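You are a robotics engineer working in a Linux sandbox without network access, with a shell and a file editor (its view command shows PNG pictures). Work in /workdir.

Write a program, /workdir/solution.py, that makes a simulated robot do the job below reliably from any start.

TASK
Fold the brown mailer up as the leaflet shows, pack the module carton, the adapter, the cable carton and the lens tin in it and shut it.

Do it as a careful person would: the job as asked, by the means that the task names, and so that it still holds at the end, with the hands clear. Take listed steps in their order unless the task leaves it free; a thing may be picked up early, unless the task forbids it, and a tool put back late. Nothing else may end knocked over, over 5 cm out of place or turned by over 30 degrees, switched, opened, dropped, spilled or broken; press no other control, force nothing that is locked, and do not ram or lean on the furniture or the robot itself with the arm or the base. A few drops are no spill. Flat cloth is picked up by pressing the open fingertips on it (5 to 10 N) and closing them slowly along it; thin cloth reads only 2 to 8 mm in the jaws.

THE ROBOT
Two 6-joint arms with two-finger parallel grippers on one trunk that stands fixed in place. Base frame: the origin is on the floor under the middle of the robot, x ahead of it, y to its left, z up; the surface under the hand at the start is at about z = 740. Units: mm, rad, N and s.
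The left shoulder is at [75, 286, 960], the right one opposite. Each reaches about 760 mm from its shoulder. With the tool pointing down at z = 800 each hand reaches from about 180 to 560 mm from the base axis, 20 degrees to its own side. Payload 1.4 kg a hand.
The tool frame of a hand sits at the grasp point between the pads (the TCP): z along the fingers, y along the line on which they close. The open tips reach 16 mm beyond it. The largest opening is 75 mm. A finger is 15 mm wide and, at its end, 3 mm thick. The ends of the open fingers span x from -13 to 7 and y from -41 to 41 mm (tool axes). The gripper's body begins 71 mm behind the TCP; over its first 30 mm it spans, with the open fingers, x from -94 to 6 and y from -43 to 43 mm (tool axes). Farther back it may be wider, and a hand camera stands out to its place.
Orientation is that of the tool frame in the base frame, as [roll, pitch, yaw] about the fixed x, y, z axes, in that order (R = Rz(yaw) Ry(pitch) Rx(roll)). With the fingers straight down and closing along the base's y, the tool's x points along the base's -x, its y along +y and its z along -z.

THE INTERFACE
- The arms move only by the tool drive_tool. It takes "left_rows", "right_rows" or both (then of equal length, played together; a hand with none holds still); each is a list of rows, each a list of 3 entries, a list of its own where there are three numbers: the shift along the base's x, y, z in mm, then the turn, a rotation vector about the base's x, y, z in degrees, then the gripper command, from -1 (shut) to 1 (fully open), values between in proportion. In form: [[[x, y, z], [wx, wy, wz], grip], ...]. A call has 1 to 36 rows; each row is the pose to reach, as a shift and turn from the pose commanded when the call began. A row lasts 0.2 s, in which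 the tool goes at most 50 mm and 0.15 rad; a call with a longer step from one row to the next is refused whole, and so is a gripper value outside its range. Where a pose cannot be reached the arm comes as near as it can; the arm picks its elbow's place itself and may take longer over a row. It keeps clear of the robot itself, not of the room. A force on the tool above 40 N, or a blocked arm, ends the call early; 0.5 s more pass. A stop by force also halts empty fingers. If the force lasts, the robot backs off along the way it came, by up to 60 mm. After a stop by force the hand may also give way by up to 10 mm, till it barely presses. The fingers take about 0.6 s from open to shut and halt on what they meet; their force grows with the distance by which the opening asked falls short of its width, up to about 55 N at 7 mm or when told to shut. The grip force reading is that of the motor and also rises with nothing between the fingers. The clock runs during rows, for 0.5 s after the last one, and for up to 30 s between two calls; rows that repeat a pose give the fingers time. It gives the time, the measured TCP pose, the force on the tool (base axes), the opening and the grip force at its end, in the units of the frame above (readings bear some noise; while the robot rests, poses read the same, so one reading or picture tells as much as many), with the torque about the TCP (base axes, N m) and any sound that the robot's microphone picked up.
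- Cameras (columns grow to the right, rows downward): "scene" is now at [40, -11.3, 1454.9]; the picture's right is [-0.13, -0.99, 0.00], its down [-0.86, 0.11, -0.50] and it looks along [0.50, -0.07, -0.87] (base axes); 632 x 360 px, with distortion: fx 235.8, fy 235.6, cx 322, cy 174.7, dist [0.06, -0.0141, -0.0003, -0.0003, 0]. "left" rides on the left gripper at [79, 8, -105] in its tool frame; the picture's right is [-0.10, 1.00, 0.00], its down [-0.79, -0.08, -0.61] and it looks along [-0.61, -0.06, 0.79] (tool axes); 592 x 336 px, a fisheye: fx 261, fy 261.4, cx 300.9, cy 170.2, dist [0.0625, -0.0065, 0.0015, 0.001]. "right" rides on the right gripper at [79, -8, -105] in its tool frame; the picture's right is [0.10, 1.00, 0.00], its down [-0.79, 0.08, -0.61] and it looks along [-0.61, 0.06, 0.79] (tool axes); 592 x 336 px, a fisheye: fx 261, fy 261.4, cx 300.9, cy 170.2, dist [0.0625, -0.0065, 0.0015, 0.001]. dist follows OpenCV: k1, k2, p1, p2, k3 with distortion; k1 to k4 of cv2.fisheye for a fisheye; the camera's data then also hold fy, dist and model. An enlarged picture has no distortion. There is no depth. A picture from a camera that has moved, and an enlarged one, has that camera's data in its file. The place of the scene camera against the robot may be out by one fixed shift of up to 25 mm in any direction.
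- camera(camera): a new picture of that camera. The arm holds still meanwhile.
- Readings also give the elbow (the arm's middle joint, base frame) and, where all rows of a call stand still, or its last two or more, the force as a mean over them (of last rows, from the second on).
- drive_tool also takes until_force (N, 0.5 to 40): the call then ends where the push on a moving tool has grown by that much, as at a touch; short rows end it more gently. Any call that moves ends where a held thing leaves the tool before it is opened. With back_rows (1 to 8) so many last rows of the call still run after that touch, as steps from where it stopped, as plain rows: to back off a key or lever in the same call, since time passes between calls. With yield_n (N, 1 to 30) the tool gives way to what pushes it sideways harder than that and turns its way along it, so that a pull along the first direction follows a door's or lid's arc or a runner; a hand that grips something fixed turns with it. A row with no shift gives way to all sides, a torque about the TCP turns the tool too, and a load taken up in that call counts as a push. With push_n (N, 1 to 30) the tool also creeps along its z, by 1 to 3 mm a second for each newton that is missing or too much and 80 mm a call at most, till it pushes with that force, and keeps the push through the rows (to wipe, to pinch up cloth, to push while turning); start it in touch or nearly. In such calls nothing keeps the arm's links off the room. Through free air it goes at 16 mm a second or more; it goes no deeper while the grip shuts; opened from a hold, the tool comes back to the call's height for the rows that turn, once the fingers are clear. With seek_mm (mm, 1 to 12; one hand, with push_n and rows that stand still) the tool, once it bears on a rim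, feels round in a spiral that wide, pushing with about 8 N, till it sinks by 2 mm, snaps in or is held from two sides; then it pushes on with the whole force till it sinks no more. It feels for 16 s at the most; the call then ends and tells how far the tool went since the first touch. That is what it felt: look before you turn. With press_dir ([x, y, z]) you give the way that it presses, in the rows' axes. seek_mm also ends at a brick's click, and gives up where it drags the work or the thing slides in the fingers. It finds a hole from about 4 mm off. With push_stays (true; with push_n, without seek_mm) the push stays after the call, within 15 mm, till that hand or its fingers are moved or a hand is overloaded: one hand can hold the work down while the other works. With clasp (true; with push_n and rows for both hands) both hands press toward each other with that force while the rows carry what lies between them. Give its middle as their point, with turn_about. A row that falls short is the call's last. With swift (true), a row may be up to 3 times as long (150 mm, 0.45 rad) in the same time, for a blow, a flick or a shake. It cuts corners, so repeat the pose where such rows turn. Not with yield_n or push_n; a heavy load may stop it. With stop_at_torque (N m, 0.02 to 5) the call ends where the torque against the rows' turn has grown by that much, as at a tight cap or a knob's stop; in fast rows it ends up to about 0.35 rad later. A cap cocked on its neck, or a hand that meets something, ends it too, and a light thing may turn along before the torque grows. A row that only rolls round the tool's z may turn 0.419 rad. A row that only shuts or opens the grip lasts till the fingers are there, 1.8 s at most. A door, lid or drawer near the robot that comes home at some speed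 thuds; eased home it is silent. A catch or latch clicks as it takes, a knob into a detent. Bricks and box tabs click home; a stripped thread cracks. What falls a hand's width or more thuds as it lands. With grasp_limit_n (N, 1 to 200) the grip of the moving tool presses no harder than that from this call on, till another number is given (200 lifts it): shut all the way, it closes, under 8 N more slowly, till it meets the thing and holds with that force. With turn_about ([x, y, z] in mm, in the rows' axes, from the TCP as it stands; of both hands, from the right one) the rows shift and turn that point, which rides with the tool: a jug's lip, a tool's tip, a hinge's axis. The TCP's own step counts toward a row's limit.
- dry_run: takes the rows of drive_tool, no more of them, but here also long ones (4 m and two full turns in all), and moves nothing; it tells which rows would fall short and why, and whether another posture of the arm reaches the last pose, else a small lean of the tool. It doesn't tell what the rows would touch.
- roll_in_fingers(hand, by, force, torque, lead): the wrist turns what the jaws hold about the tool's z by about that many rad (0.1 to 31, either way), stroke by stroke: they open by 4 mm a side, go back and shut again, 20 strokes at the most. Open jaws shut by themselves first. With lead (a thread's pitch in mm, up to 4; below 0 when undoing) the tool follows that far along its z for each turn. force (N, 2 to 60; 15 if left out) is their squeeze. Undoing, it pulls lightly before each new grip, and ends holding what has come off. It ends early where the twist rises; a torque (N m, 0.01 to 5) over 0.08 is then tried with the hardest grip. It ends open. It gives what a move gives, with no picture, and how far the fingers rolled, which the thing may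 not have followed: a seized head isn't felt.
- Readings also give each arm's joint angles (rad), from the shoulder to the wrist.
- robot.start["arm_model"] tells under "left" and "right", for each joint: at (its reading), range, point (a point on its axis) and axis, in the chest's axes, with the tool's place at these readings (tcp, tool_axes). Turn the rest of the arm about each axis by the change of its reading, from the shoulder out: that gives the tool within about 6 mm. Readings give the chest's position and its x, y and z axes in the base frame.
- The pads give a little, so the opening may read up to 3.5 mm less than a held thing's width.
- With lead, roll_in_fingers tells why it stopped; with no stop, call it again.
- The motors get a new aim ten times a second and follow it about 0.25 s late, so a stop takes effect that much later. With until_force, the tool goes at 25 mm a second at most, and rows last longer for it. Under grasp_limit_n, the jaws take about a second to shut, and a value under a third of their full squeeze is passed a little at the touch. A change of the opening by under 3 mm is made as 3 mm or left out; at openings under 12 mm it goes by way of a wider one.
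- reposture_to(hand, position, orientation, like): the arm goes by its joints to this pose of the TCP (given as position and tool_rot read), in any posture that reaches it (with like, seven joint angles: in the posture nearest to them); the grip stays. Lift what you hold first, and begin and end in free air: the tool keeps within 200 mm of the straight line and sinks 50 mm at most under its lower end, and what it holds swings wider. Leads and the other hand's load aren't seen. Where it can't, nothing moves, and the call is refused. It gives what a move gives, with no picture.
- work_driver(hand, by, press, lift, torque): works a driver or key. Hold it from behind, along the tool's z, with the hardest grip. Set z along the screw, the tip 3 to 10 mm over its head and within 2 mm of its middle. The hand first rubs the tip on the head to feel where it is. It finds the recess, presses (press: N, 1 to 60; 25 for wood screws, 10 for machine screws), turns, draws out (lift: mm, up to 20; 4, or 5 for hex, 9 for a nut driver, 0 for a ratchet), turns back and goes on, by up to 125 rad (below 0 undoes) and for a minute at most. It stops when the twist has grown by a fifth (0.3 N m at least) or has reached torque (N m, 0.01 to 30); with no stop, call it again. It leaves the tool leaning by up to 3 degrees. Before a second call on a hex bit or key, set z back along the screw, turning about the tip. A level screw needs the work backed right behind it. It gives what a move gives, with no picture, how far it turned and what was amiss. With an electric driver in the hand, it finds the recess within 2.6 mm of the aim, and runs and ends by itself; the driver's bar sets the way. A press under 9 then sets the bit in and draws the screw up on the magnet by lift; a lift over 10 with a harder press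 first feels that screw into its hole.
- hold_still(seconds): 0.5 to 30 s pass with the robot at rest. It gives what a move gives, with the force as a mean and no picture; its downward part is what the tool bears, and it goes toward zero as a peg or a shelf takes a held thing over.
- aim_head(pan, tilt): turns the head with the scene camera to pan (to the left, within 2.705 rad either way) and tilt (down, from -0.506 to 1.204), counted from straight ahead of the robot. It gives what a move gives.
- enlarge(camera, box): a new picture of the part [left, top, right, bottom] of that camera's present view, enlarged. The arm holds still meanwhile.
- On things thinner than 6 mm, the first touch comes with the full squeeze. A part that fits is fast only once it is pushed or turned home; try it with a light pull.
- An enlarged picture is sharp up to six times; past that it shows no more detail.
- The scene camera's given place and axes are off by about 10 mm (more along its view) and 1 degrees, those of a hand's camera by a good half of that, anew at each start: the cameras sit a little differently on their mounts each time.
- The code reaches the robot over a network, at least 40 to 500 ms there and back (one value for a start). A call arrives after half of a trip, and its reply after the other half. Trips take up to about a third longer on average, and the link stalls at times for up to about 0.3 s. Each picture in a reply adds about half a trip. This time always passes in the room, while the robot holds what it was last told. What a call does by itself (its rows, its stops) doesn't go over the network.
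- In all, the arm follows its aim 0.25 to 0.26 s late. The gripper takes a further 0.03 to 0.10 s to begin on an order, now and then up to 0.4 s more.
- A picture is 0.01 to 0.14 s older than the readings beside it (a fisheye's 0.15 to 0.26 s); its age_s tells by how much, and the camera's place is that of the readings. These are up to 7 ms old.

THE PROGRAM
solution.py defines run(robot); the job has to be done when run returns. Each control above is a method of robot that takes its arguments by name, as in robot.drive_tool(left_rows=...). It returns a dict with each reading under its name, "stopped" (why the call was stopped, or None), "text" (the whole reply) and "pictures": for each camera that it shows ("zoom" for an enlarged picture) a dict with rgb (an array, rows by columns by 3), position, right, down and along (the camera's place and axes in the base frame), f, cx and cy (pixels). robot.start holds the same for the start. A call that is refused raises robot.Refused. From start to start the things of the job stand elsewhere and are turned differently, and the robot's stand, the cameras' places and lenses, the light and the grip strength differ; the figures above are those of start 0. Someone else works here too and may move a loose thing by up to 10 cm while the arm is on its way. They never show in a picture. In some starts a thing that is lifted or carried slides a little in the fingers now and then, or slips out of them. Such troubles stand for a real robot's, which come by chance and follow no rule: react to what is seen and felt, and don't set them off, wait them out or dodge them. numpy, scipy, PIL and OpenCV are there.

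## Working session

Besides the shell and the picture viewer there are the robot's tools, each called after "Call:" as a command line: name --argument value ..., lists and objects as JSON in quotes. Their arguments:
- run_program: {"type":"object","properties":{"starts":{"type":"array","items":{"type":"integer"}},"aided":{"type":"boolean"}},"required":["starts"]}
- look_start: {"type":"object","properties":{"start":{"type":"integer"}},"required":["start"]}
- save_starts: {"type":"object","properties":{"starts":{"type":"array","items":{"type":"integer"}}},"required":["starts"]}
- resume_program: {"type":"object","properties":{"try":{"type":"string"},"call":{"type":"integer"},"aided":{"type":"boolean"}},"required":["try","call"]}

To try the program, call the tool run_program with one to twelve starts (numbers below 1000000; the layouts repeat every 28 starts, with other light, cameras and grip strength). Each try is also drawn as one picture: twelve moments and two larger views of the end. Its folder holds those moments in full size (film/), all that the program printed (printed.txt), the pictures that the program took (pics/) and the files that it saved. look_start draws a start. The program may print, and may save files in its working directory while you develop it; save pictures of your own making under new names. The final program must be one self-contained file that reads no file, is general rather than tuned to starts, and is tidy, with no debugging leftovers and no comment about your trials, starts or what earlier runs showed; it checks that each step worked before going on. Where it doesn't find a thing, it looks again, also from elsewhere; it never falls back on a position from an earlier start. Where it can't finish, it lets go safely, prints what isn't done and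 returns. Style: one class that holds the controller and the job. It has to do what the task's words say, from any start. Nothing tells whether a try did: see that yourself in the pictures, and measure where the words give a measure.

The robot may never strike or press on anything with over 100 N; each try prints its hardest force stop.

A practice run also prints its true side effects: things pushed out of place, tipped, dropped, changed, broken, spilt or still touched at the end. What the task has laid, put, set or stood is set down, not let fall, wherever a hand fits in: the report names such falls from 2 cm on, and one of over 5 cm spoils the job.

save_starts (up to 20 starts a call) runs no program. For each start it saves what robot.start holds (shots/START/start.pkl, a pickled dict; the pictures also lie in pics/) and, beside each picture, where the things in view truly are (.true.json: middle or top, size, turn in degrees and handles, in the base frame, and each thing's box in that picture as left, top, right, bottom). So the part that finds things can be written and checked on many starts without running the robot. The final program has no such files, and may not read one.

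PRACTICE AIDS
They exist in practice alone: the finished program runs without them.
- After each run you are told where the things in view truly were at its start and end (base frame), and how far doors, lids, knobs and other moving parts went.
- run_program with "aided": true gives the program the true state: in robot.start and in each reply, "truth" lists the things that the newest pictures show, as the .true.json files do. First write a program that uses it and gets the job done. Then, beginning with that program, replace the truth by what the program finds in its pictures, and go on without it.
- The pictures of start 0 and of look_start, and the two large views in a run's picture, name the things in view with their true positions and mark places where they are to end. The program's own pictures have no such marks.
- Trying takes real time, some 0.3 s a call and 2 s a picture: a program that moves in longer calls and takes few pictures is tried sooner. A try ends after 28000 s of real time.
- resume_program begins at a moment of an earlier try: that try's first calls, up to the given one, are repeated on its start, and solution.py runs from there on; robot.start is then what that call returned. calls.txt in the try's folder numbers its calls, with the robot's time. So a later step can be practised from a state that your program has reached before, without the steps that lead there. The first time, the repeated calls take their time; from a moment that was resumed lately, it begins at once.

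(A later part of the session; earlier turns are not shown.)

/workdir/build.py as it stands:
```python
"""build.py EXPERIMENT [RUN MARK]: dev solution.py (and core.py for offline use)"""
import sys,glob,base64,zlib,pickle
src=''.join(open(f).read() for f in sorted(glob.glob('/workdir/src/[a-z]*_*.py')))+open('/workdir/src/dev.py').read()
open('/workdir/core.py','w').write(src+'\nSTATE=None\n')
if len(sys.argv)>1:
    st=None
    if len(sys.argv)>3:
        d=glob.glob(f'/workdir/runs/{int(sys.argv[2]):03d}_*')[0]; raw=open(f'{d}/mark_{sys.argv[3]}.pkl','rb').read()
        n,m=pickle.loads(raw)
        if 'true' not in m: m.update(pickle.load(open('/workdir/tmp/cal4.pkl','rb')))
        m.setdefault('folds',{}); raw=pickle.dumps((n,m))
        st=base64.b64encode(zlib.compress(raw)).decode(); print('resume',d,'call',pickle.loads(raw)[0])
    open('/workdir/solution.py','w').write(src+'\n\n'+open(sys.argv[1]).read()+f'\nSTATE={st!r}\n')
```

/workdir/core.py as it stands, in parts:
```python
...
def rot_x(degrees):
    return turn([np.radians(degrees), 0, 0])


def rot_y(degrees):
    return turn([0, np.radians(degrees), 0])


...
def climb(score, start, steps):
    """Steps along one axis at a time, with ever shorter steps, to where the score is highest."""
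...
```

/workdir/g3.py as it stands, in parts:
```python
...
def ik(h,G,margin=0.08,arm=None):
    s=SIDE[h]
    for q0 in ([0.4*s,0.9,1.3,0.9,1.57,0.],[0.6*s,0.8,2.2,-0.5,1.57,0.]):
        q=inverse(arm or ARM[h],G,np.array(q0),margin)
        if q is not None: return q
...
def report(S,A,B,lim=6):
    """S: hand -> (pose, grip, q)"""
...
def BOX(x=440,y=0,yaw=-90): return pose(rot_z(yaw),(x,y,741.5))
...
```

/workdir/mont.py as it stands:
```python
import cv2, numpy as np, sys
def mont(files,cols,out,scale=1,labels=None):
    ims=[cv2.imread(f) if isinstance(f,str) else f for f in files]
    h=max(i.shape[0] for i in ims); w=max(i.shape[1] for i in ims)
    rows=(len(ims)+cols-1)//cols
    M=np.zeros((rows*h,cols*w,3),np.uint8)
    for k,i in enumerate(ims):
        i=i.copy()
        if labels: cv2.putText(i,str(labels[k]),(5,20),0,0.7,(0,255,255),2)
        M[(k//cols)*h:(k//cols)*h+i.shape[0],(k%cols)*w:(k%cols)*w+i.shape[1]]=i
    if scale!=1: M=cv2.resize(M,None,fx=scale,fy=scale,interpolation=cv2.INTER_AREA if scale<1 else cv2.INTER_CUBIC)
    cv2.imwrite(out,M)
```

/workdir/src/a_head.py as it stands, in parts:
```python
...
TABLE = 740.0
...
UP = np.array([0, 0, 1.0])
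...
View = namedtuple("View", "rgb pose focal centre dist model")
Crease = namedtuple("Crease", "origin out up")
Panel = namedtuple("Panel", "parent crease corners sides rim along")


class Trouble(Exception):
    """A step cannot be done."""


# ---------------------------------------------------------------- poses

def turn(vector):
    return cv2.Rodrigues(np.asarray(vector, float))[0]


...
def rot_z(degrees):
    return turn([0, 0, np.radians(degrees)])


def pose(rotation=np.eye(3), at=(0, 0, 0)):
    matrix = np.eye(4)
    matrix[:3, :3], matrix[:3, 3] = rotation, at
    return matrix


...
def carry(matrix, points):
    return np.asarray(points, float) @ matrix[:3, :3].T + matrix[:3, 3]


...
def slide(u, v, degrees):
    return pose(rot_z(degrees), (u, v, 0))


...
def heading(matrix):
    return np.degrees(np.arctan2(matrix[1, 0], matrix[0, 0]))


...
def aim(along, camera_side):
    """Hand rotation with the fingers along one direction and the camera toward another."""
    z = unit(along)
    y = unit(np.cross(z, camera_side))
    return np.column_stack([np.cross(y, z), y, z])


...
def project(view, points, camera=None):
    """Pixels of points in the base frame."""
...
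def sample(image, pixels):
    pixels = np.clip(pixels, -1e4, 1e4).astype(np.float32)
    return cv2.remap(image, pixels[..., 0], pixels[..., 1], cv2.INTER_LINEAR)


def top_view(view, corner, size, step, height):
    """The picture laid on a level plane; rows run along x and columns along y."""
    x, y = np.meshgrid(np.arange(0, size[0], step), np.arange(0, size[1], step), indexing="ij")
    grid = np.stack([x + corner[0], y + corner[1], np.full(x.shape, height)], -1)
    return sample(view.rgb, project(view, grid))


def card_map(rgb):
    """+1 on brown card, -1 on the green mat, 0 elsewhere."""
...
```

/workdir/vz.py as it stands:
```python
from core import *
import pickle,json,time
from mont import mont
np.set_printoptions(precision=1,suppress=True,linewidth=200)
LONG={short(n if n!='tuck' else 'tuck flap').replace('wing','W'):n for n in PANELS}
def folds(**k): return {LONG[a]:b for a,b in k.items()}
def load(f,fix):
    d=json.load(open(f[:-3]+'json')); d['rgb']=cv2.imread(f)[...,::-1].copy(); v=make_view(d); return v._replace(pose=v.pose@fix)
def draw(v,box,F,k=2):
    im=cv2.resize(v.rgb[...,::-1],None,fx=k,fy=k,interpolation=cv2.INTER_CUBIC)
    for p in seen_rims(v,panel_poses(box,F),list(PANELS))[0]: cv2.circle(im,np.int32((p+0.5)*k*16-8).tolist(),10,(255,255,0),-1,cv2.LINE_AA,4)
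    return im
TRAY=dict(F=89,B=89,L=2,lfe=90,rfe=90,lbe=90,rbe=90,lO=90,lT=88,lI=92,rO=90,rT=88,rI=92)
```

View /workdir/tmp/a.png

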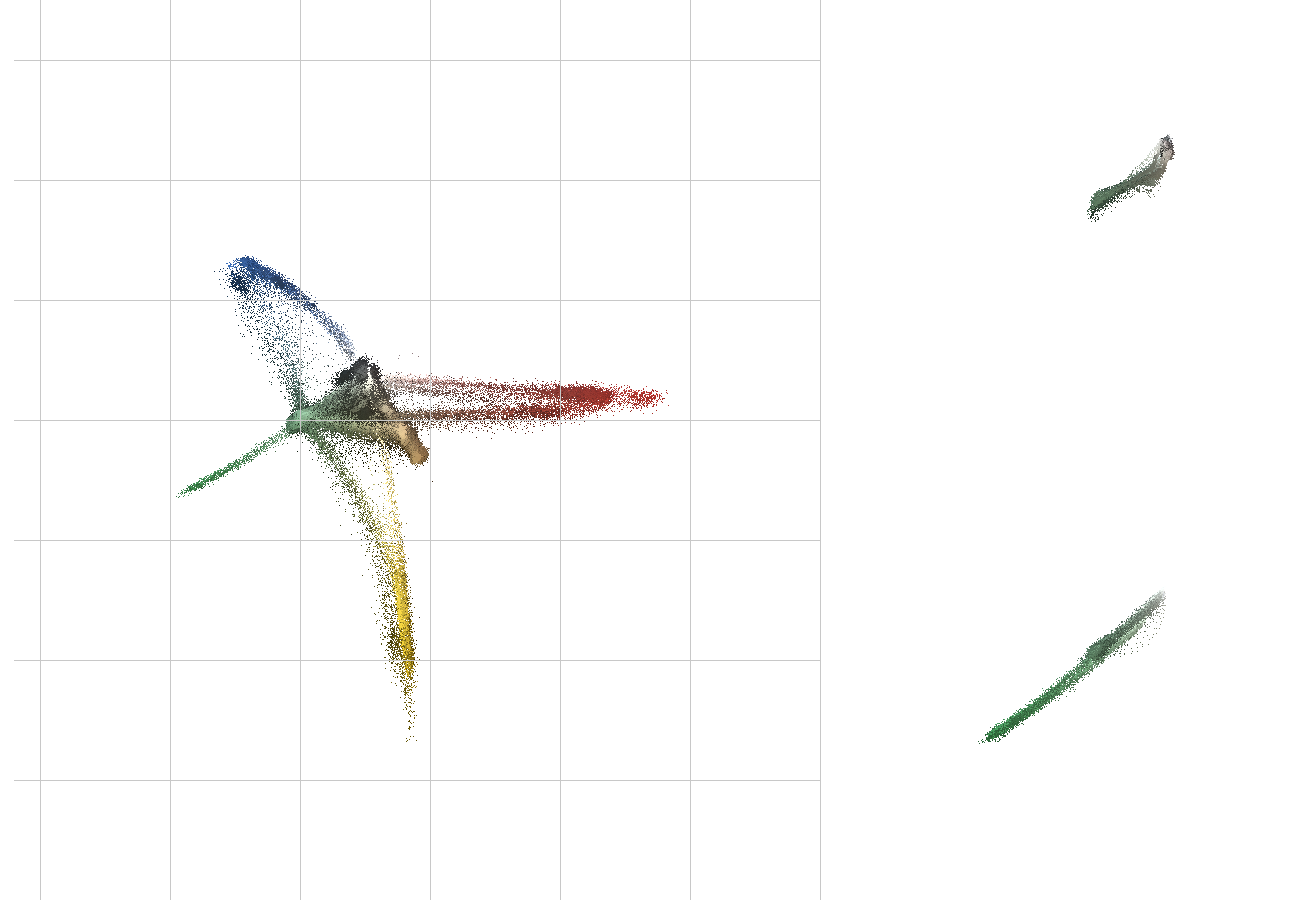

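```bash
cd /workdir && cat > src/ab_items.py <<'E'


# ---------------------------------------------------------------- the things to pack

def paint_map(rgb):
    """The number in PAINTS of each pixel's colour, which is judged against the mat's."""
    logs = np.log(cv2.GaussianBlur(rgb.astype(np.float32), (0, 0), 0.7) + 12)
    shades = np.dstack([logs[..., 0] - logs[..., 1], logs[..., 2] - logs[..., 1], logs[..., 1]])
    mat = card_map(rgb) < 0
    shades -= np.median(shades[mat], axis=0) if mat.sum() > 500 else (-0.27, -0.2, 5)
    paints = np.linalg.norm(shades[..., None, :2] - np.array(list(PAINTS.values())), axis=-1).argmin(-1)
    paints[(paints == paint("white")) & (shades[..., 2] < -0.8)] = len(PAINTS)
    return paints


def paint(name):
    return list(PAINTS).index(name)


def body_corners(body):
    """The corners of a thing's foot and of its top."""
    if body.round:
        foot = [rot_z(angle) @ (body.size[0] / 2, 0, 0) for angle in range(0, 360, 20)]
    else:
        foot = np.array([(1, 1, 0), (-1, 1, 0), (-1, -1, 0), (1, -1, 0)]) * body.size / 2
    return carry(body.place, foot), carry(body.place, foot + UP * body.size[2])


def close_up(view, image, point, half=150, scale=2.0):
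    """A square view of an image around a point, with `scale` pixels to a millimetre there."""
    ray = point - view.pose[:3, 3]
    camera, distance = pose(aim(ray, view.pose[:3, 0]), view.pose[:3, 3]), np.linalg.norm(ray)
    across, down = np.meshgrid(*[(np.arange(2 * half) - half) / scale] * 2)
    grid = carry(camera, np.dstack([across, down, np.full(down.shape, distance)]))
    return View(sample(image, project(view, grid)), camera, scale * distance, half, None, None)


def fit_body(view, likeness, body):
    """A thing's pose near the given one, and how well (up to 1) the picture bears it out."""
    near = close_up(view, likeness, carry(body.place, UP * body.size[2]))

    def shape(points):
        mask = np.zeros(near.rgb.shape, np.uint8)
        hull = cv2.convexHull(np.int32(np.clip(project(near, points), -999, 999) * 16))
        return cv2.fillConvexPoly(mask, hull, 1, 8, 4)

    def judge(x):
        foot, top = body_corners(body._replace(place=body.place @ slide(*x)))
        whole = shape(np.vstack([foot, top]))
        ring = cv2.dilate(whole, np.ones((17, 17))) - whole
        return cv2.mean(near.rgb, shape(top))[0] - cv2.mean(near.rgb, ring)[0]

    tries = [climb(judge, (0, 0, yaw), (6, 6, 12)) for yaw in ([0] if body.round else range(0, 180, 45))]
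    best = climb(judge, max(tries, key=judge), (1, 1, 0 if body.round else 2))
    return judge(best), body._replace(place=body.place @ slide(*best))


def find_thing(view, paints, thing, corner, size, height=TABLE):
    """Score and body of the best match for a thing that stands within a rectangle, or (0, None)."""
    own = np.uint8(paints == paint(thing.paint))
    cv2.drawContours(own, cv2.findContours(own, cv2.RETR_EXTERNAL, cv2.CHAIN_APPROX_SIMPLE)[0], -1, 1, -1)
    likeness = np.float32(np.maximum(own, thing.rim * (paints == paint("white"))))
    step, margin = 3.0, 60
    corner = np.subtract(corner, margin)
    flat = top_view(view._replace(rgb=likeness), corner, np.add(size, 2 * margin), step, height + thing.size[2])
    peaks = (cv2.blur(flat, (9, 9)) - 2 * cv2.blur(flat, (37, 37)))[20:-20, 20:-20].copy()
    width, length, thickness = thing.size
    lies = [thing.size] if thing.rim else [thing.size, (thickness, length, width)]
    best = (0, None)
    for _ in range(3):
        _, peak, _, (column, row) = cv2.minMaxLoc(peaks)
        if peak < 0.15:
            break
        cv2.circle(peaks, (column, row), 15, 0, -1)
        place = pose(at=(*(corner + margin + step * np.array([row, column])), height))
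        for lie, trust in zip(lies, (1, 0.9)):
            if best[0] < 0.8:
                score, body = fit_body(view, likeness, Body(np.array(lie), thing.rim > 0, place))
                best = max(best, (score * trust, body), key=lambda found: found[0])
    return best
E
python3 - <<'E'
s=open('/workdir/src/a_head.py').read()
s=s.replace('''Panel = namedtuple("Panel", "parent crease corners sides rim along")
''','''Panel = namedtuple("Panel", "parent crease corners sides rim along")
Thing = namedtuple("Thing", "size paint rim hand berth")
Body = namedtuple("Body", "size round place")

# Colours as logarithms of red and of blue over green, less those of the mat.
PAINTS = {"mat": (0, 0), "card": (0.44, -0.12), "white": (0.25, 0.18), "blue": (-0.18, 0.58),
          "yellow": (0.38, -0.8), "green": (-0.26, -0.18), "red": (1.0, 0.1)}
THINGS = {"module carton": Thing((42, 66, 24), "white", 0, "left", (-36, 25)),
          "adapter": Thing((40, 58, 18), "blue", 0, "left", (-36, -19)),
          "cable carton": Thing((38, 58, 17), "yellow", 0, "right", (36, 25)),
          "lens tin": Thing((38, 38, 20), "green", 0.7, "right", (40, -19))}
''')
open('/workdir/src/a_head.py','w').write(s)
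E
python3 build.py; cat > t.py <<'E'
from vz import *
ims=[]
for s in (1,21,12,13,24,5,15):
    out=pickle.load(open(f'runs/055_start{s}/views.pkl','rb')); t0=time.time()
    T={t['name']:t for o in out for t in o[2]}
    for name,th in THINGS.items():
        res=[]
        for k,v,_ in out[1:]:
            if k not in('half',name): continue
            v=View(*v); P=paint_map(v.rgb)
            sc,b=find_thing(v,P,th,(200,-620),(600,1240)) if k=='half' else find_thing(v,P,th,np.array(T[name]['centre'][:2])-50,(100,100))
            res.append((sc,b,v))
        line=f'{s:2d} {name[:3]} '
        for sc,b,v in res:
            line+=f' | {sc:.2f} '+(f"{np.round(b.place[:2,3]-T[name]['centre'][:2],1)} {(heading(b.place)-T[name]['yaw']+90)%180-90:.0f} h{b.size[2]}" if sc>0.55 else '')
        print(line)
        sc,b,v=res[-1]
        if b is not None:
            n=close_up(v,v.rgb,carry(b.place,UP*10),100,1.6); im=n.rgb[...,::-1].copy()
            for c in body_corners(b): cv2.polylines(im,[np.int32(project(n,c)*16)],True,(0,0,255),1,cv2.LINE_AA,4)
            ims.append(im)
    print('   t',round(time.time()-t0,1))
mont(ims,7,'tmp/a.png')
E
python3 t.py
```

```text
 1 mod  | 0.80 [-117.   339.7] 49 h42 | 0.79 [-120.  -793.3] 52 h42 | 0.96 [ 4.  -6.7] -1 h24
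 1 ada  | 0.96 [-1.3 -8.7] -0 h18 | 0.97 [-2.  -8.7] 1 h18 | 0.73 [-39.   8.] 4 h18
 1 cab  | 0.00  | 0.79 [-11.3 -12. ] -90 h17 | 0.80 [-11.  -9.] 88 h17
 1 len  | 0.51  | 0.71 [-3. -3.] 21 h20 | 0.76 [-3. -5.] 21 h20
   t 2.3
21 mod  | 0.81 [ 240.7 -243.3] 66 h24 | 0.79 [ -92.7 -736. ] -25 h42 | 0.97 [-8.3 -5.7] -1 h24
21 ada  | 0.82 [-10.  -8.] -1 h18 | 0.00  | 0.81 [-17.   1.] -41 h18
21 cab  | 0.00  | 0.68 [-1.  -3.3] -85 h17 | 0.97 [-11.   -3.7] -1 h17
21 len  | 0.51  | 0.70 [-13.7  -1.7] 83 h20 | 0.78 [-13.   -3.7] 75 h20
   t 1.8
12 mod  | 0.78 [ 29. 333.] -29 h42 | 0.73 [-129.3 -197. ] 63 h42 | 0.95 [-11.3  -5. ] 0 h24
12 ada  | 0.97 [-12.   -7.7] 0 h18 | 0.00  | 0.97 [-10.7  -4.3] -1 h18
12 cab  | 0.00  | 0.68 [-19.3  -4.3] -2 h17 | 0.97 [-15.7  -7.3] 0 h17
12 len  | 0.51  | 0.73 [-16.7  -3.7] 80 h20 | 0.77 [-16.3  -5. ] -88 h20
   t 2.1
13 mod  | 0.79 [-168.   199.3] 79 h42 | 0.57 [-358.3 -725. ] -9 h42 | 0.98 [-6.7 -5.3] -1 h24
13 ada  | 0.82 [-11.   -9.3] -1 h18 | 0.00  | 0.92 [-10.7  -6.7] -2 h18
13 cab  | 0.00  | 0.78 [-16.3   4. ] 89 h17 | 0.81 [-14.   3.] -88 h17
13 len  | 0.51  | 0.70 [-13.7  -4. ] 85 h20 | 0.77 [-9.7 -3.7] 85 h20
   t 2.1
24 mod  | 0.78 [109.3 307. ] -2 h42 | 0.63 [ 375.  -178.3] -90 h42 | 0.98 [-1.3 -3. ] 0 h24
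24 ada  | 0.97 [-1. -6.] 0 h18 | 0.00  | 0.96 [-1.  -2.7] -1 h18
24 cab  | 0.00  | 0.73 [-4.  9.] -89 h17 | 0.97 [-3.7 -4.3] -1 h17
24 len  | 0.50  | 0.74 [-3.3 -2.3] 24 h20 | 0.77 [-3.7 -2. ] -20 h20
   t 2.2
 5 mod  | 0.78 [-121.3  179.7] -6 h42 | 0.75 [ 207.  -300.3] 58 h42 | 0.98 [-8.3 -5.3] -1 h24
 5 ada  | 0.97 [-13.   -7.7] -1 h18 | 0.00  | 0.93 [-13.   -5.7] -2 h18
 5 cab  | 0.00  | 0.71 [-13.7   7. ] 87 h17 | 0.97 [-19.3  -2.7] -1 h17
 5 len  | 0.49  | 0.68 [-21.3  -3. ] -22 h20 | 0.76 [-18.  -5.] -42 h20
   t 2.3
15 mod  | 0.79 [60.7 90. ] -77 h42 | 0.78 [ 396. -388.] -15 h24 | 0.98 [-1.  1.] 0 h24
15 ada  | 0.83 [-1.  0.] 0 h18 | 0.00  | 0.88 [-2.   2.3] 0 h18
15 cab  | 0.00  | 0.74 [-8.3 12. ] -1 h17 | 0.97 [0.3 2.3] 1 h17
15 len  | 0.51  | 0.67 [0. 3.] 47 h20 | 0.77 [2.3 1.3] 87 h20
   t 2.2
```

View /workdir/tmp/a.png

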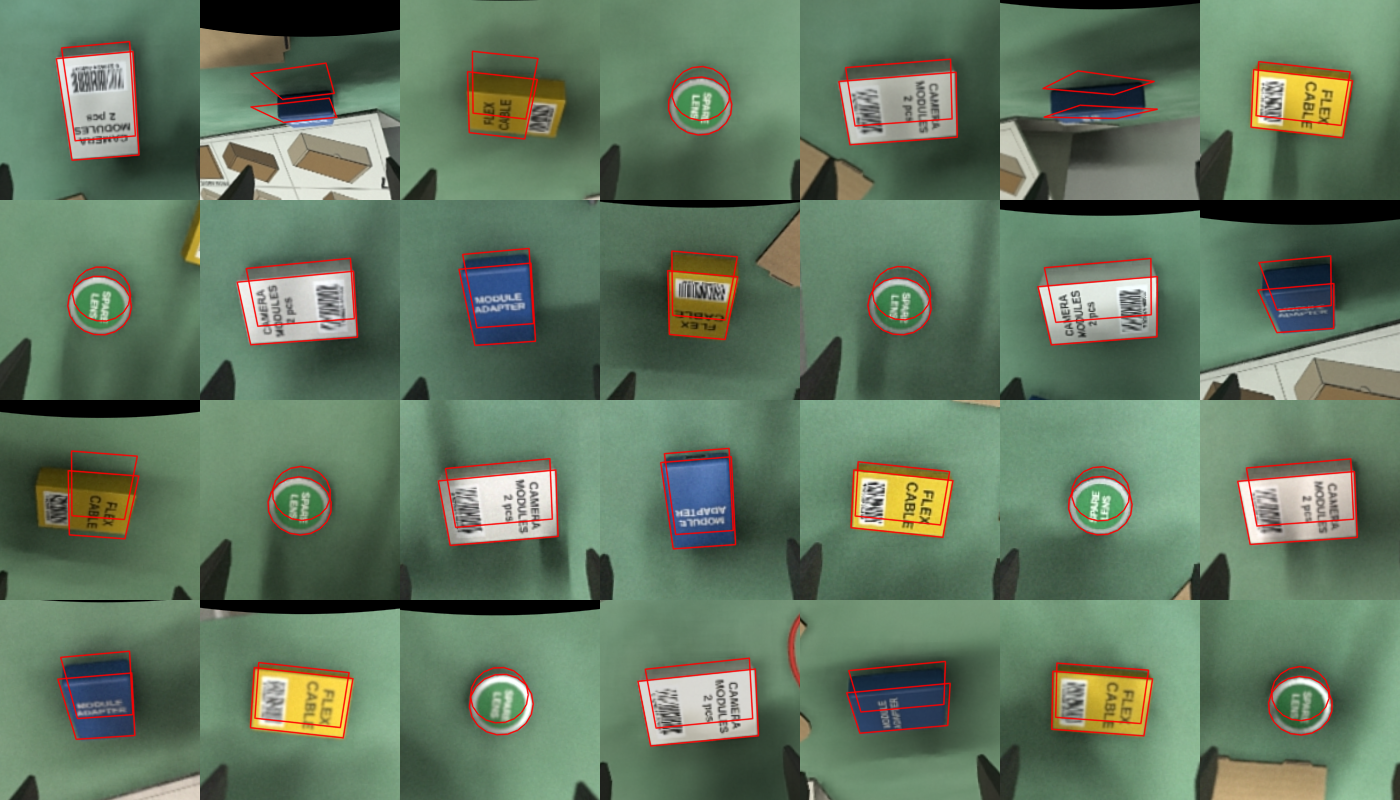

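```bash
cd /workdir && python3 - <<'E'
s=open('src/ab_items.py').read()
a=s.index('def fit_body')
s=s[:a]+'''def fit_body(view, layers, body):
    """A thing's pose near the given one, and how well (up to 1) the picture bears it out.
    The layers tell what may be a part of the thing, and what has its own colour."""
    near = close_up(view, layers, carry(body.place, UP * body.size[2]))

    def shape(points):
        hull = cv2.convexHull(np.int32(np.clip(project(near, points), -999, 999) * 16))
        return cv2.fillConvexPoly(np.zeros(near.rgb.shape[:2], np.uint8), hull, 1, 8, 4)

    def judge(x):
        foot, top = body_corners(body._replace(place=body.place @ slide(*x)))
        whole = shape(np.vstack([foot, top]))
        part, own = cv2.mean(near.rgb, shape(top) if body.round else whole)[:2]
        ring = cv2.dilate(whole, np.ones((17, 17))) - whole
        return part * min(1, 0.75 + own) - cv2.mean(near.rgb, ring)[0]

    tries = [climb(judge, (0, 0, yaw), (6, 6, 12)) for yaw in ([0] if body.round else range(0, 180, 45))]
    best = climb(judge, max(tries, key=judge), (1, 1, 0 if body.round else 2))
    return judge(best), body._replace(place=body.place @ slide(*best))


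def find_thing(view, paints, thing, corner, size, height=TABLE):
    """Score and body of the best match for a thing that stands within a rectangle, or (0, None)."""
    own = np.float32(paints == paint(thing.paint))
    grey = np.isin(paints, (paint("white"), len(PAINTS)))
    part = cv2.morphologyEx(np.maximum(own, np.float32(0.85) * grey), cv2.MORPH_CLOSE, np.ones((3, 3)))
    layers, step, margin = np.dstack([part, own]), 3.0, 60
    corner = np.subtract(corner, margin)
    flat = top_view(view._replace(rgb=layers), corner, np.add(size, 2 * margin), step, height + thing.size[2])
    middle, around = cv2.blur(flat, (9, 9)), cv2.blur(flat[..., 0], (37, 37))
    peaks = (middle[..., 0] * np.minimum(1, 4 * middle[..., 1]) - 1.5 * around)[20:-20, 20:-20].copy()
    width, length, thickness = thing.size
    lies = [thing.size] if thing.round else [thing.size, (thickness, length, width)]
    best = (0, None)
    for _ in range(3):
        _, peak, _, (column, row) = cv2.minMaxLoc(peaks)
        if peak < 0.1:
            break
        cv2.circle(peaks, (column, row), 15, 0, -1)
        place = pose(at=(*(corner + margin + step * np.array([row, column])), height))
        for lie, trust in zip(lies, (1, 0.9)):
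            if best[0] < 0.85:
                score, body = fit_body(view, layers, Body(np.array(lie), thing.round, place))
                best = max(best, (score * trust, body), key=lambda found: found[0])
    return best
'''
open('src/ab_items.py','w').write(s)
s=open('src/a_head.py').read()
s=s.replace('"size paint rim hand berth"','"size paint round hand berth"').replace('"white", 0, "left"','"white", False, "left"').replace('"blue", 0,','"blue", False,').replace('"yellow", 0,','"yellow", False,').replace('"green", 0.7,','"green", True,')
open('src/a_head.py','w').write(s)
E
python3 build.py; sed -i 's/if sc>0.55/if sc>0.45/' t.py; python3 t.py
```

```text
 1 mod  | 0.94 [ 3.7 -7. ] -0 h24 | 0.51 [-112.  -799.7] 52 h24 | 0.94 [ 4.3 -7.3] -0 h24
 1 ada  | 0.84 [ 2. -8.] 4 h18 | 0.85 [ 2. -8.] 4 h18 | 0.60 [  7.  -11.7] 1 h18
 1 cab  | 0.00  | 0.84 [-1. -7.] -1 h17 | 0.89 [ 0. -6.] -2 h17
 1 len  | 0.00  | 0.66 [-3. -3.] 1 h20 | 0.77 [-3. -5.] 21 h20
   t 3.9
21 mod  | 0.94 [-7.3 -6.3] 0 h24 | 0.60 [-258. -725.] 58 h24 | 0.95 [-8.  -6.3] 0 h24
21 ada  | 0.84 [-7. -7.] -4 h18 | 0.00  | 0.73 [  1.  -11.3] 7 h18
21 cab  | 0.00  | 0.87 [-11.   -3.7] -4 h17 | 0.91 [-11.   -4.3] -1 h17
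21 len  | 0.00  | 0.63 [-13.7  -2. ] 55 h20 | 0.80 [-13.   -3.7] 55 h20
   t 3.2
12 mod  | 0.95 [-10.7  -4.7] -1 h24 | 0.68 [-129.  -197.3] 62 h42 | 0.95 [-11.3  -5.3] -1 h24
12 ada  | 0.85 [-10.   -5.3] 1 h18 | 0.00  | 0.91 [-7.  -4.7] 0 h18
12 cab  | 0.00  | 0.85 [-17.  -6.] -3 h17 | 0.91 [-14.   -7.3] -0 h17
12 len  | 0.00  | 0.71 [-16.7  -3.7] 80 h20 | 0.79 [-16.3  -5. ] -88 h20
   t 3.0
13 mod  | 0.94 [-6. -6.] -1 h24 | 0.44  | 0.96 [-6.  -5.3] -1 h24
13 ada  | 0.84 [-8. -8.] 1 h18 | 0.00  | 0.87 [-4.7 -9. ] -2 h18
13 cab  | 0.00  | 0.85 [-11.7  -6.7] -2 h17 | 0.91 [-7.3 -5.7] -0 h17
13 len  | 0.00  | 0.62 [-14.   -3.7] -79 h20 | 0.79 [-9.7 -3.7] -75 h20
   t 2.6
24 mod  | 0.95 [ 0.3 -3.3] 0 h24 | 0.54 [ 432. -201.] 2 h24 | 0.96 [-1.3 -2.3] 0 h24
24 ada  | 0.87 [ 0.  -4.3] 1 h18 | 0.00  | 0.89 [-0.7 -4. ] -0 h18
24 cab  | 0.00  | 0.88 [-3.7 -3.7] -0 h17 | 0.92 [-3.  -4.7] 0 h17
24 len  | 0.00  | 0.77 [-3.3 -2.3] 0 h20 | 0.79 [-3.7 -2. ] 0 h20
   t 2.3
 5 mod  | 0.56 [ 243.7 -131. ] -87 h24 | 0.60 [-286. -374.] 83 h42 | 0.96 [-8.3 -6. ] -1 h24
 5 ada  | 0.86 [-10.  -6.] -1 h18 | 0.00  | 0.88 [-7.3 -8. ] -1 h18
 5 cab  | 0.00  | 0.88 [-18.   -3.3] -2 h17 | 0.89 [-18.  -3.] -2 h17
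 5 len  | 0.00  | 0.60 [-21.3  -3. ] -22 h20 | 0.73 [-18.  -5.] -46 h20
   t 2.5
15 mod  | 0.87 [ 1.  -0.7] -0 h24 | 0.58 [ 409.7 -389. ] 22 h24 | 0.96 [-0.3  0.7] 0 h24
15 ada  | 0.84 [2. 2.] 0 h18 | 0.00  | 0.88 [3. 1.] 1 h18
15 cab  | 0.00  | 0.85 [2.  3.3] 1 h17 | 0.89 [1. 3.] 0 h17
15 len  | 0.00  | 0.61 [-0.7  3.7] 71 h20 | 0.74 [2.3 1.3] 87 h20
   t 2.8
```

```bash
cd /workdir && python3 - <<'E'
s=open('src/ab_items.py').read()
s=s.replace('''    The layers tell what may be a part of the thing, and what has its own colour."""
    near = close_up(view, layers, carry(body.place, UP * body.size[2]))
''','''    The layers tell what may be a part of the thing, what has its own colour and what is ground."""
    near = close_up(view, layers, carry(body.place, UP * body.size[2]))
    near.rgb[..., :2] = cv2.morphologyEx(near.rgb[..., :2], cv2.MORPH_CLOSE, np.ones((9, 9)))
''')
s=s.replace("return part * min(1, 0.75 + own) - cv2.mean(near.rgb, ring)[0]","return part * min(1, 0.7 + own) + cv2.mean(near.rgb, ring)[2] - 1")
s=s.replace('''    part = cv2.morphologyEx(np.maximum(own, np.float32(0.85) * grey), cv2.MORPH_CLOSE, np.ones((3, 3)))
    layers, step, margin = np.dstack([part, own]), 3.0, 60
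''','''    ground = np.isin(paints, (paint("mat"), paint("card")))
    layers, step, margin = np.float32(np.dstack([np.maximum(own, 0.9 * grey), own, ground])), 3.0, 60
''')
s=s.replace('''    middle, around = cv2.blur(flat, (9, 9)), cv2.blur(flat[..., 0], (37, 37))
    peaks = (middle[..., 0] * np.minimum(1, 4 * middle[..., 1]) - 1.5 * around)[20:-20, 20:-20].copy()
''','''    middle, around = cv2.blur(flat, (9, 9)), cv2.blur(flat[..., 2], (37, 37))
    peaks = (middle[..., 0] * np.minimum(1, 4 * middle[..., 1]) * around)[20:-20, 20:-20].copy()
''').replace("if peak < 0.1:","if peak < 0.15:")
open('src/ab_items.py','w').write(s)
E
python3 build.py; python3 t.py; python3 - <<'E'
from vz import *
out=pickle.load(open(f'runs/055_start5/views.pkl','rb')); v=View(*out[1][1]); P=paint_map(v.rgb)
col=np.array([(90,140,90),(90,130,170),(255,255,255),(255,0,0),(0,255,255),(0,255,0),(0,0,255),(0,0,0)],np.uint8)
mont([v.rgb[...,::-1],col[P]],2,'tmp/b.png')
E
```

```text
 1 mod  | 0.94 [ 3.7 -7. ] -0 h24 | 0.46 [ -94.  -799.7] 51 h24 | 0.94 [ 4.3 -7.3] -0 h24
 1 ada  | 0.85 [ 2. -8.] 3 h18 | 0.85 [ 2.3 -8. ] 3 h18 | 0.57 [  6.7 -12. ] 0 h18
 1 cab  | 0.00  | 0.84 [-1. -7.] -1 h17 | 0.90 [ 0.3 -6.3] -2 h17
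 1 len  | 0.00  | 0.68 [-3. -3.] 53 h20 | 0.88 [-3. -5.] 21 h20
   t 3.4
21 mod  | 0.94 [-7.3 -6.3] 0 h24 | 0.50 [ 244. -267.] 31 h24 | 0.95 [-8.  -6.3] 0 h24
21 ada  | 0.85 [-6. -6.] -4 h18 | 0.00  | 0.72 [  1.  -11.3] 7 h18
21 cab  | 0.00  | 0.87 [-11.   -3.7] -4 h17 | 0.92 [-11.   -4.3] -1 h17
21 len  | 0.00  | 0.66 [-13.7  -1.7] 83 h20 | 0.90 [-13.   -3.7] 75 h20
   t 2.7
12 mod  | 0.95 [-10.7  -4.7] -1 h24 | 0.38  | 0.95 [-11.3  -5.3] -1 h24
12 ada  | 0.86 [-10.   -5.3] 1 h18 | 0.00  | 0.92 [-7.  -4.7] 0 h18
12 cab  | 0.00  | 0.85 [-17.  -6.] -3 h17 | 0.92 [-14.   -7.3] -0 h17
12 len  | 0.00  | 0.74 [-16.7  -3.7] 80 h20 | 0.88 [-16.3  -5. ] -88 h20
   t 2.3
13 mod  | 0.94 [-6. -6.] -1 h24 | 0.31  | 0.96 [-6. -5.] -1 h24
13 ada  | 0.85 [-8. -8.] 1 h18 | 0.00  | 0.88 [-4. -9.] -1 h18
13 cab  | 0.00  | 0.86 [-11.7  -6.7] -2 h17 | 0.92 [-7.3 -5.7] -1 h17
13 len  | 0.00  | 0.64 [-14.  -4.] 73 h20 | 0.89 [-10.   -3.7] -83 h20
   t 2.7
24 mod  | 0.95 [ 0.3 -3.3] 0 h24 | 0.42  | 0.96 [-1.3 -2.3] 0 h24
24 ada  | 0.87 [ 0.  -4.3] 1 h18 | 0.00  | 0.90 [-1.  -3.3] -1 h18
24 cab  | 0.00  | 0.89 [-3.7 -3.7] -0 h17 | 0.93 [-3.  -4.7] 0 h17
24 len  | 0.00  | 0.83 [-3.3 -2.3] 28 h20 | 0.87 [-3.7 -2. ] 0 h20
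   t 2.3
 5 mod  | 0.94 [-8.3 -5.3] -0 h24 | 0.39  | 0.96 [-8.3 -6. ] -1 h24
 5 ada  | 0.86 [-10.  -6.] -1 h18 | 0.00  | 0.90 [-7. -8.] -1 h18
 5 cab  | 0.00  | 0.89 [-18.   -3.3] -2 h17 | 0.91 [-18.   -2.7] -2 h17
 5 len  | 0.00  | 0.62 [-21.3  -3. ] -22 h20 | 0.85 [-18.  -5.] -46 h20
   t 2.3
15 mod  | 0.86 [ 1.  -0.7] 0 h24 | 0.37  | 0.96 [0.  0.7] 0 h24
15 ada  | 0.85 [2. 2.] 4 h18 | 0.00  | 0.88 [2. 2.] 2 h18
15 cab  | 0.00  | 0.86 [2.3 3. ] 0 h17 | 0.91 [1.3 3.3] -1 h17
15 len  | 0.00  | 0.63 [-0.7  3.7] 71 h20 | 0.85 [2.3 1.3] 87 h20
   t 2.7
```

View /workdir/tmp/b.png

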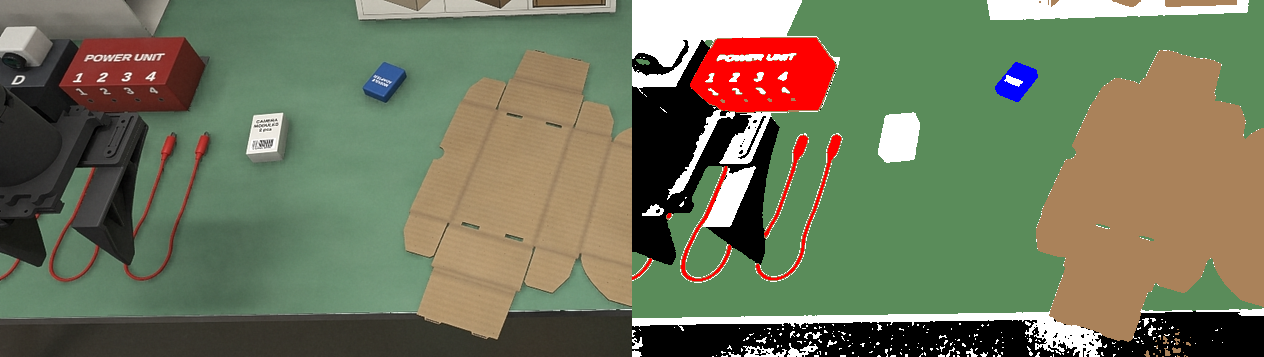

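```bash
cd /workdir && sed -i 's/    paints\[(paints == paint("white")) \& (shades\[..., 2\] < -0.8)\] = len(PAINTS)/    paints[np.isin(paints, (paint("white"), paint("card"))) \& (shades[..., 2] < -0.8)] = len(PAINTS)/' src/ab_items.py && python3 build.py && cat > t.py <<'E'
from g3 import *
T=dict(F=89,B=89,L=3,lfe=90,rfe=90,lbe=90,rbe=90,lO=90,lT=88,lI=92,rO=90,rT=88,rI=92)
B=BOX(420,0)
def grasp(size,k,beta):
    d=(size[2]/2-4)*np.tan(np.radians(beta))
    return pose(rot_z(k))@pose(rot_y(-beta)@aim((0,0,-1),(-1,0,0)),(d,0,4+6*np.sin(np.radians(abs(beta)))*0.5))
h='left'
for W in (0,95):
    A=dict(T,lW=W,rW=W)
    print('W',W)
    for tau in (14,18,22):
        for beta in (0,15,30):
            # back row: hand heading +u for the left hand
            edge=pose(at=(-36,6,1.5))@pose(rot_x(tau))@pose(at=(0,21,0))
            G=B@edge@grasp((42,66,24),0,beta); g=52/38-1; up=G.copy(); up[:3,3]+=B[:3,:3]@rot_x(tau)@(0,0,72)
            print(' back',tau,beta,report({h:(G,g,ik(h,G))},A,B,12),'| up',report({h:(up,g,ik(h,up))},A,B,12),np.round(ik(h,G),1))
    for beta in (10,15,20,25,30):
        G=B@pose(at=(-36,-20,1.5))@grasp((40,58,18),90,beta); g=68/38-1; up=G.copy(); up[:3,3]+=B[:3,:3]@(0,-8,72)
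        print(' front',beta,report({h:(G,g,ik(h,G))},A,B,12),'| up',report({h:(up,g,ik(h,up))},A,B,12),np.round(ik(h,G),1))
E
python3 t.py
```

```text
W 0
 back 14 0  l:floor=1.9(z0) B=1.8(z0) L=0.1(z-62) table=4.9  | up  l: [ 0.7  0.9  1.4  0.6  1.7 -0.9]
 back 14 15  l:floor=1.2(z0) B=1.6(z-0) L=-0.5(z-62) table=4.2  | up  l: [ 0.7  0.8  1.7  0.3  1.5 -0.9]
 back 14 30  l:floor=0.5(z0) B=1.4(z0) L=-1.4(z-65) lW=7.7(z-96) table=3.5  | up  l: [ 0.6  0.7  1.9  0.1  1.3 -1. ]
 back 18 0  l:floor=1.3(z0) B=3.0(z0) L=5.8(z-62) table=4.3  | up  l: [ 0.8  0.9  1.5  0.5  1.8 -0.8]
 back 18 15  l:floor=0.6(z0) B=2.8(z0) L=5.0(z-62) table=3.6  | up  l: [ 0.7  0.7  1.8  0.2  1.6 -0.9]
 back 18 30  l:floor=-0.1(z0) B=2.6(z0) L=3.0(z-62) lW=11.5(z-82) table=2.9  | up  l: [ 0.6  0.6  2.  -0.   1.3 -1. ]
 back 22 0  l:floor=0.7(z0) F=10.3(z-72) B=4.6(z0) L=11.6(z-62) table=3.7  | up  l: [ 0.8  0.8  1.6  0.4  1.8 -0.8]
 back 22 15  l:floor=-0.0(z-0) F=10.1(z-75) B=4.3(z-0) L=10.6(z-62) table=3.0  | up  l: [ 0.7  0.7  1.9  0.1  1.6 -0.9]
 back 22 30  l:floor=-0.7(z0) F=9.7(z-82) B=4.0(z0) L=8.2(z-62) table=2.3  | up  l: [ 0.6  0.6  2.  -0.1  1.3 -1. ]
 front 10  l:floor=3.5(z0) L=-1.5(z-78) K=2.6(z-192) lfe=7.7(z-52) lO=9.3(z-59) lT=4.0(z-56) lI=2.8(z-55) lW=-1.5(z-78) table=6.5  | up  l:L=-1.2(z-68) K=-0.2(z-75) lW=0.1(z-68)  [0.6 0.8 1.5 0.6 1.7 0.6]
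 front 15  l:floor=3.2(z0) L=0.1(z-68) lfe=7.0(z-55) lO=8.7(z-59) lT=3.2(z-59) lI=2.5(z-55) lW=0.1(z-68) table=6.2  | up  l:L=5.7(z-68) K=5.6(z-68) lW=7.8(z-68)  [0.7 0.8 1.6 0.5 1.7 0.6]
 front 20  l:floor=3.0(z0) L=7.6(z-68) lfe=6.3(z-55) lO=8.2(z-59) lT=2.7(z-59) lI=1.8(z-59) lW=7.6(z-68) table=6.0  | up  l: [0.7 0.7 1.7 0.4 1.8 0.7]
 front 25  l:floor=2.7(z0) F=7.4(z-62) lfe=5.3(z-59) lO=7.1(z-62) lT=1.5(z-62) lI=1.1(z-59) table=5.7  | up  l: [0.7 0.7 1.8 0.3 1.9 0.7]
 front 30  l:floor=2.5(z-0) F=2.7(z-64) lfe=4.1(z-62) lO=6.6(z-65) lT=1.2(z-65) lI=-0.2(z-62) table=5.5  | up  l: [0.7 0.7 1.9 0.2 1.9 0.7]
W 95
 back 14 0  l:floor=1.9(z0) B=1.8(z0) L=0.1(z-62) lW=3.8(z-134) table=4.9  | up  l: [ 0.7  0.9  1.4  0.6  1.7 -0.9]
 back 14 15  l:floor=1.2(z0) B=1.6(z-0) L=-0.5(z-62) lW=4.6(z-133) table=4.2  | up  l: [ 0.7  0.8  1.7  0.3  1.5 -0.9]
 back 14 30  l:floor=0.5(z0) B=1.4(z0) L=-1.4(z-65) lW=-1.4(z-98) table=3.5  | up  l:lW=8.0(z-78)  [ 0.6  0.7  1.9  0.1  1.3 -1. ]
 back 18 0  l:floor=1.3(z0) B=3.0(z0) L=5.8(z-62) table=4.3  | up  l: [ 0.8  0.9  1.5  0.5  1.8 -0.8]
 back 18 15  l:floor=0.6(z0) B=2.8(z0) L=5.0(z-62) table=3.6  | up  l: [ 0.7  0.7  1.8  0.2  1.6 -0.9]
 back 18 30  l:floor=-0.1(z0) B=2.6(z0) L=3.0(z-62) lW=-1.5(z-106) table=2.9  | up  l:lW=9.5(z-75)  [ 0.6  0.6  2.  -0.   1.3 -1. ]
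 back 22 0  l:floor=0.7(z0) F=10.3(z-72) B=4.6(z0) L=11.6(z-62) table=3.7  | up  l: [ 0.8  0.8  1.6  0.4  1.8 -0.8]
 back 22 15  l:floor=-0.0(z-0) F=10.1(z-75) B=4.3(z-0) L=10.6(z-62) table=3.0  | up  l: [ 0.7  0.7  1.9  0.1  1.6 -0.9]
 back 22 30  l:floor=-0.7(z0) F=9.7(z-82) B=4.0(z0) L=8.2(z-62) lW=-1.2(z-97) table=2.3  | up  l:lW=10.8(z-71)  [ 0.6  0.6  2.  -0.1  1.3 -1. ]
 front 10  l:floor=3.5(z0) L=-1.5(z-78) K=2.6(z-192) lfe=7.7(z-52) lO=9.3(z-59) lT=4.0(z-56) lI=2.8(z-55) lW=-1.5(z-68) table=6.5  | up  l:L=-1.2(z-68) K=-0.2(z-75) lW=-1.5(z-59)  [0.6 0.8 1.5 0.6 1.7 0.6]
 front 15  l:floor=3.2(z0) L=0.1(z-68) lfe=7.0(z-55) lO=8.7(z-59) lT=3.2(z-59) lI=2.5(z-55) lW=-1.5(z-59) table=6.2  | up  l:L=5.7(z-68) K=5.6(z-68) lW=-1.4(z-45)  [0.7 0.8 1.6 0.5 1.7 0.6]
 front 20  l:floor=3.0(z0) L=7.6(z-68) lfe=6.3(z-55) lO=8.2(z-59) lT=2.7(z-59) lI=1.8(z-59) lW=-1.5(z-68) table=6.0  | up  l:lW=0.2(z-48)  [0.7 0.7 1.7 0.4 1.8 0.7]
 front 25  l:floor=2.7(z0) F=7.4(z-62) lfe=5.3(z-59) lO=7.1(z-62) lT=1.5(z-62) lI=1.1(z-59) lW=-1.5(z-67) table=5.7  | up  l:lW=5.2(z-48)  [0.7 0.7 1.8 0.3 1.9 0.7]
 front 30  l:floor=2.5(z-0) F=2.7(z-64) lfe=4.1(z-62) lO=6.6(z-65) lT=1.2(z-65) lI=-0.2(z-62) lW=-1.5(z-70) table=5.5  | up  l:lW=10.2(z-50)  [0.7 0.7 1.9 0.2 1.9 0.7]
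```

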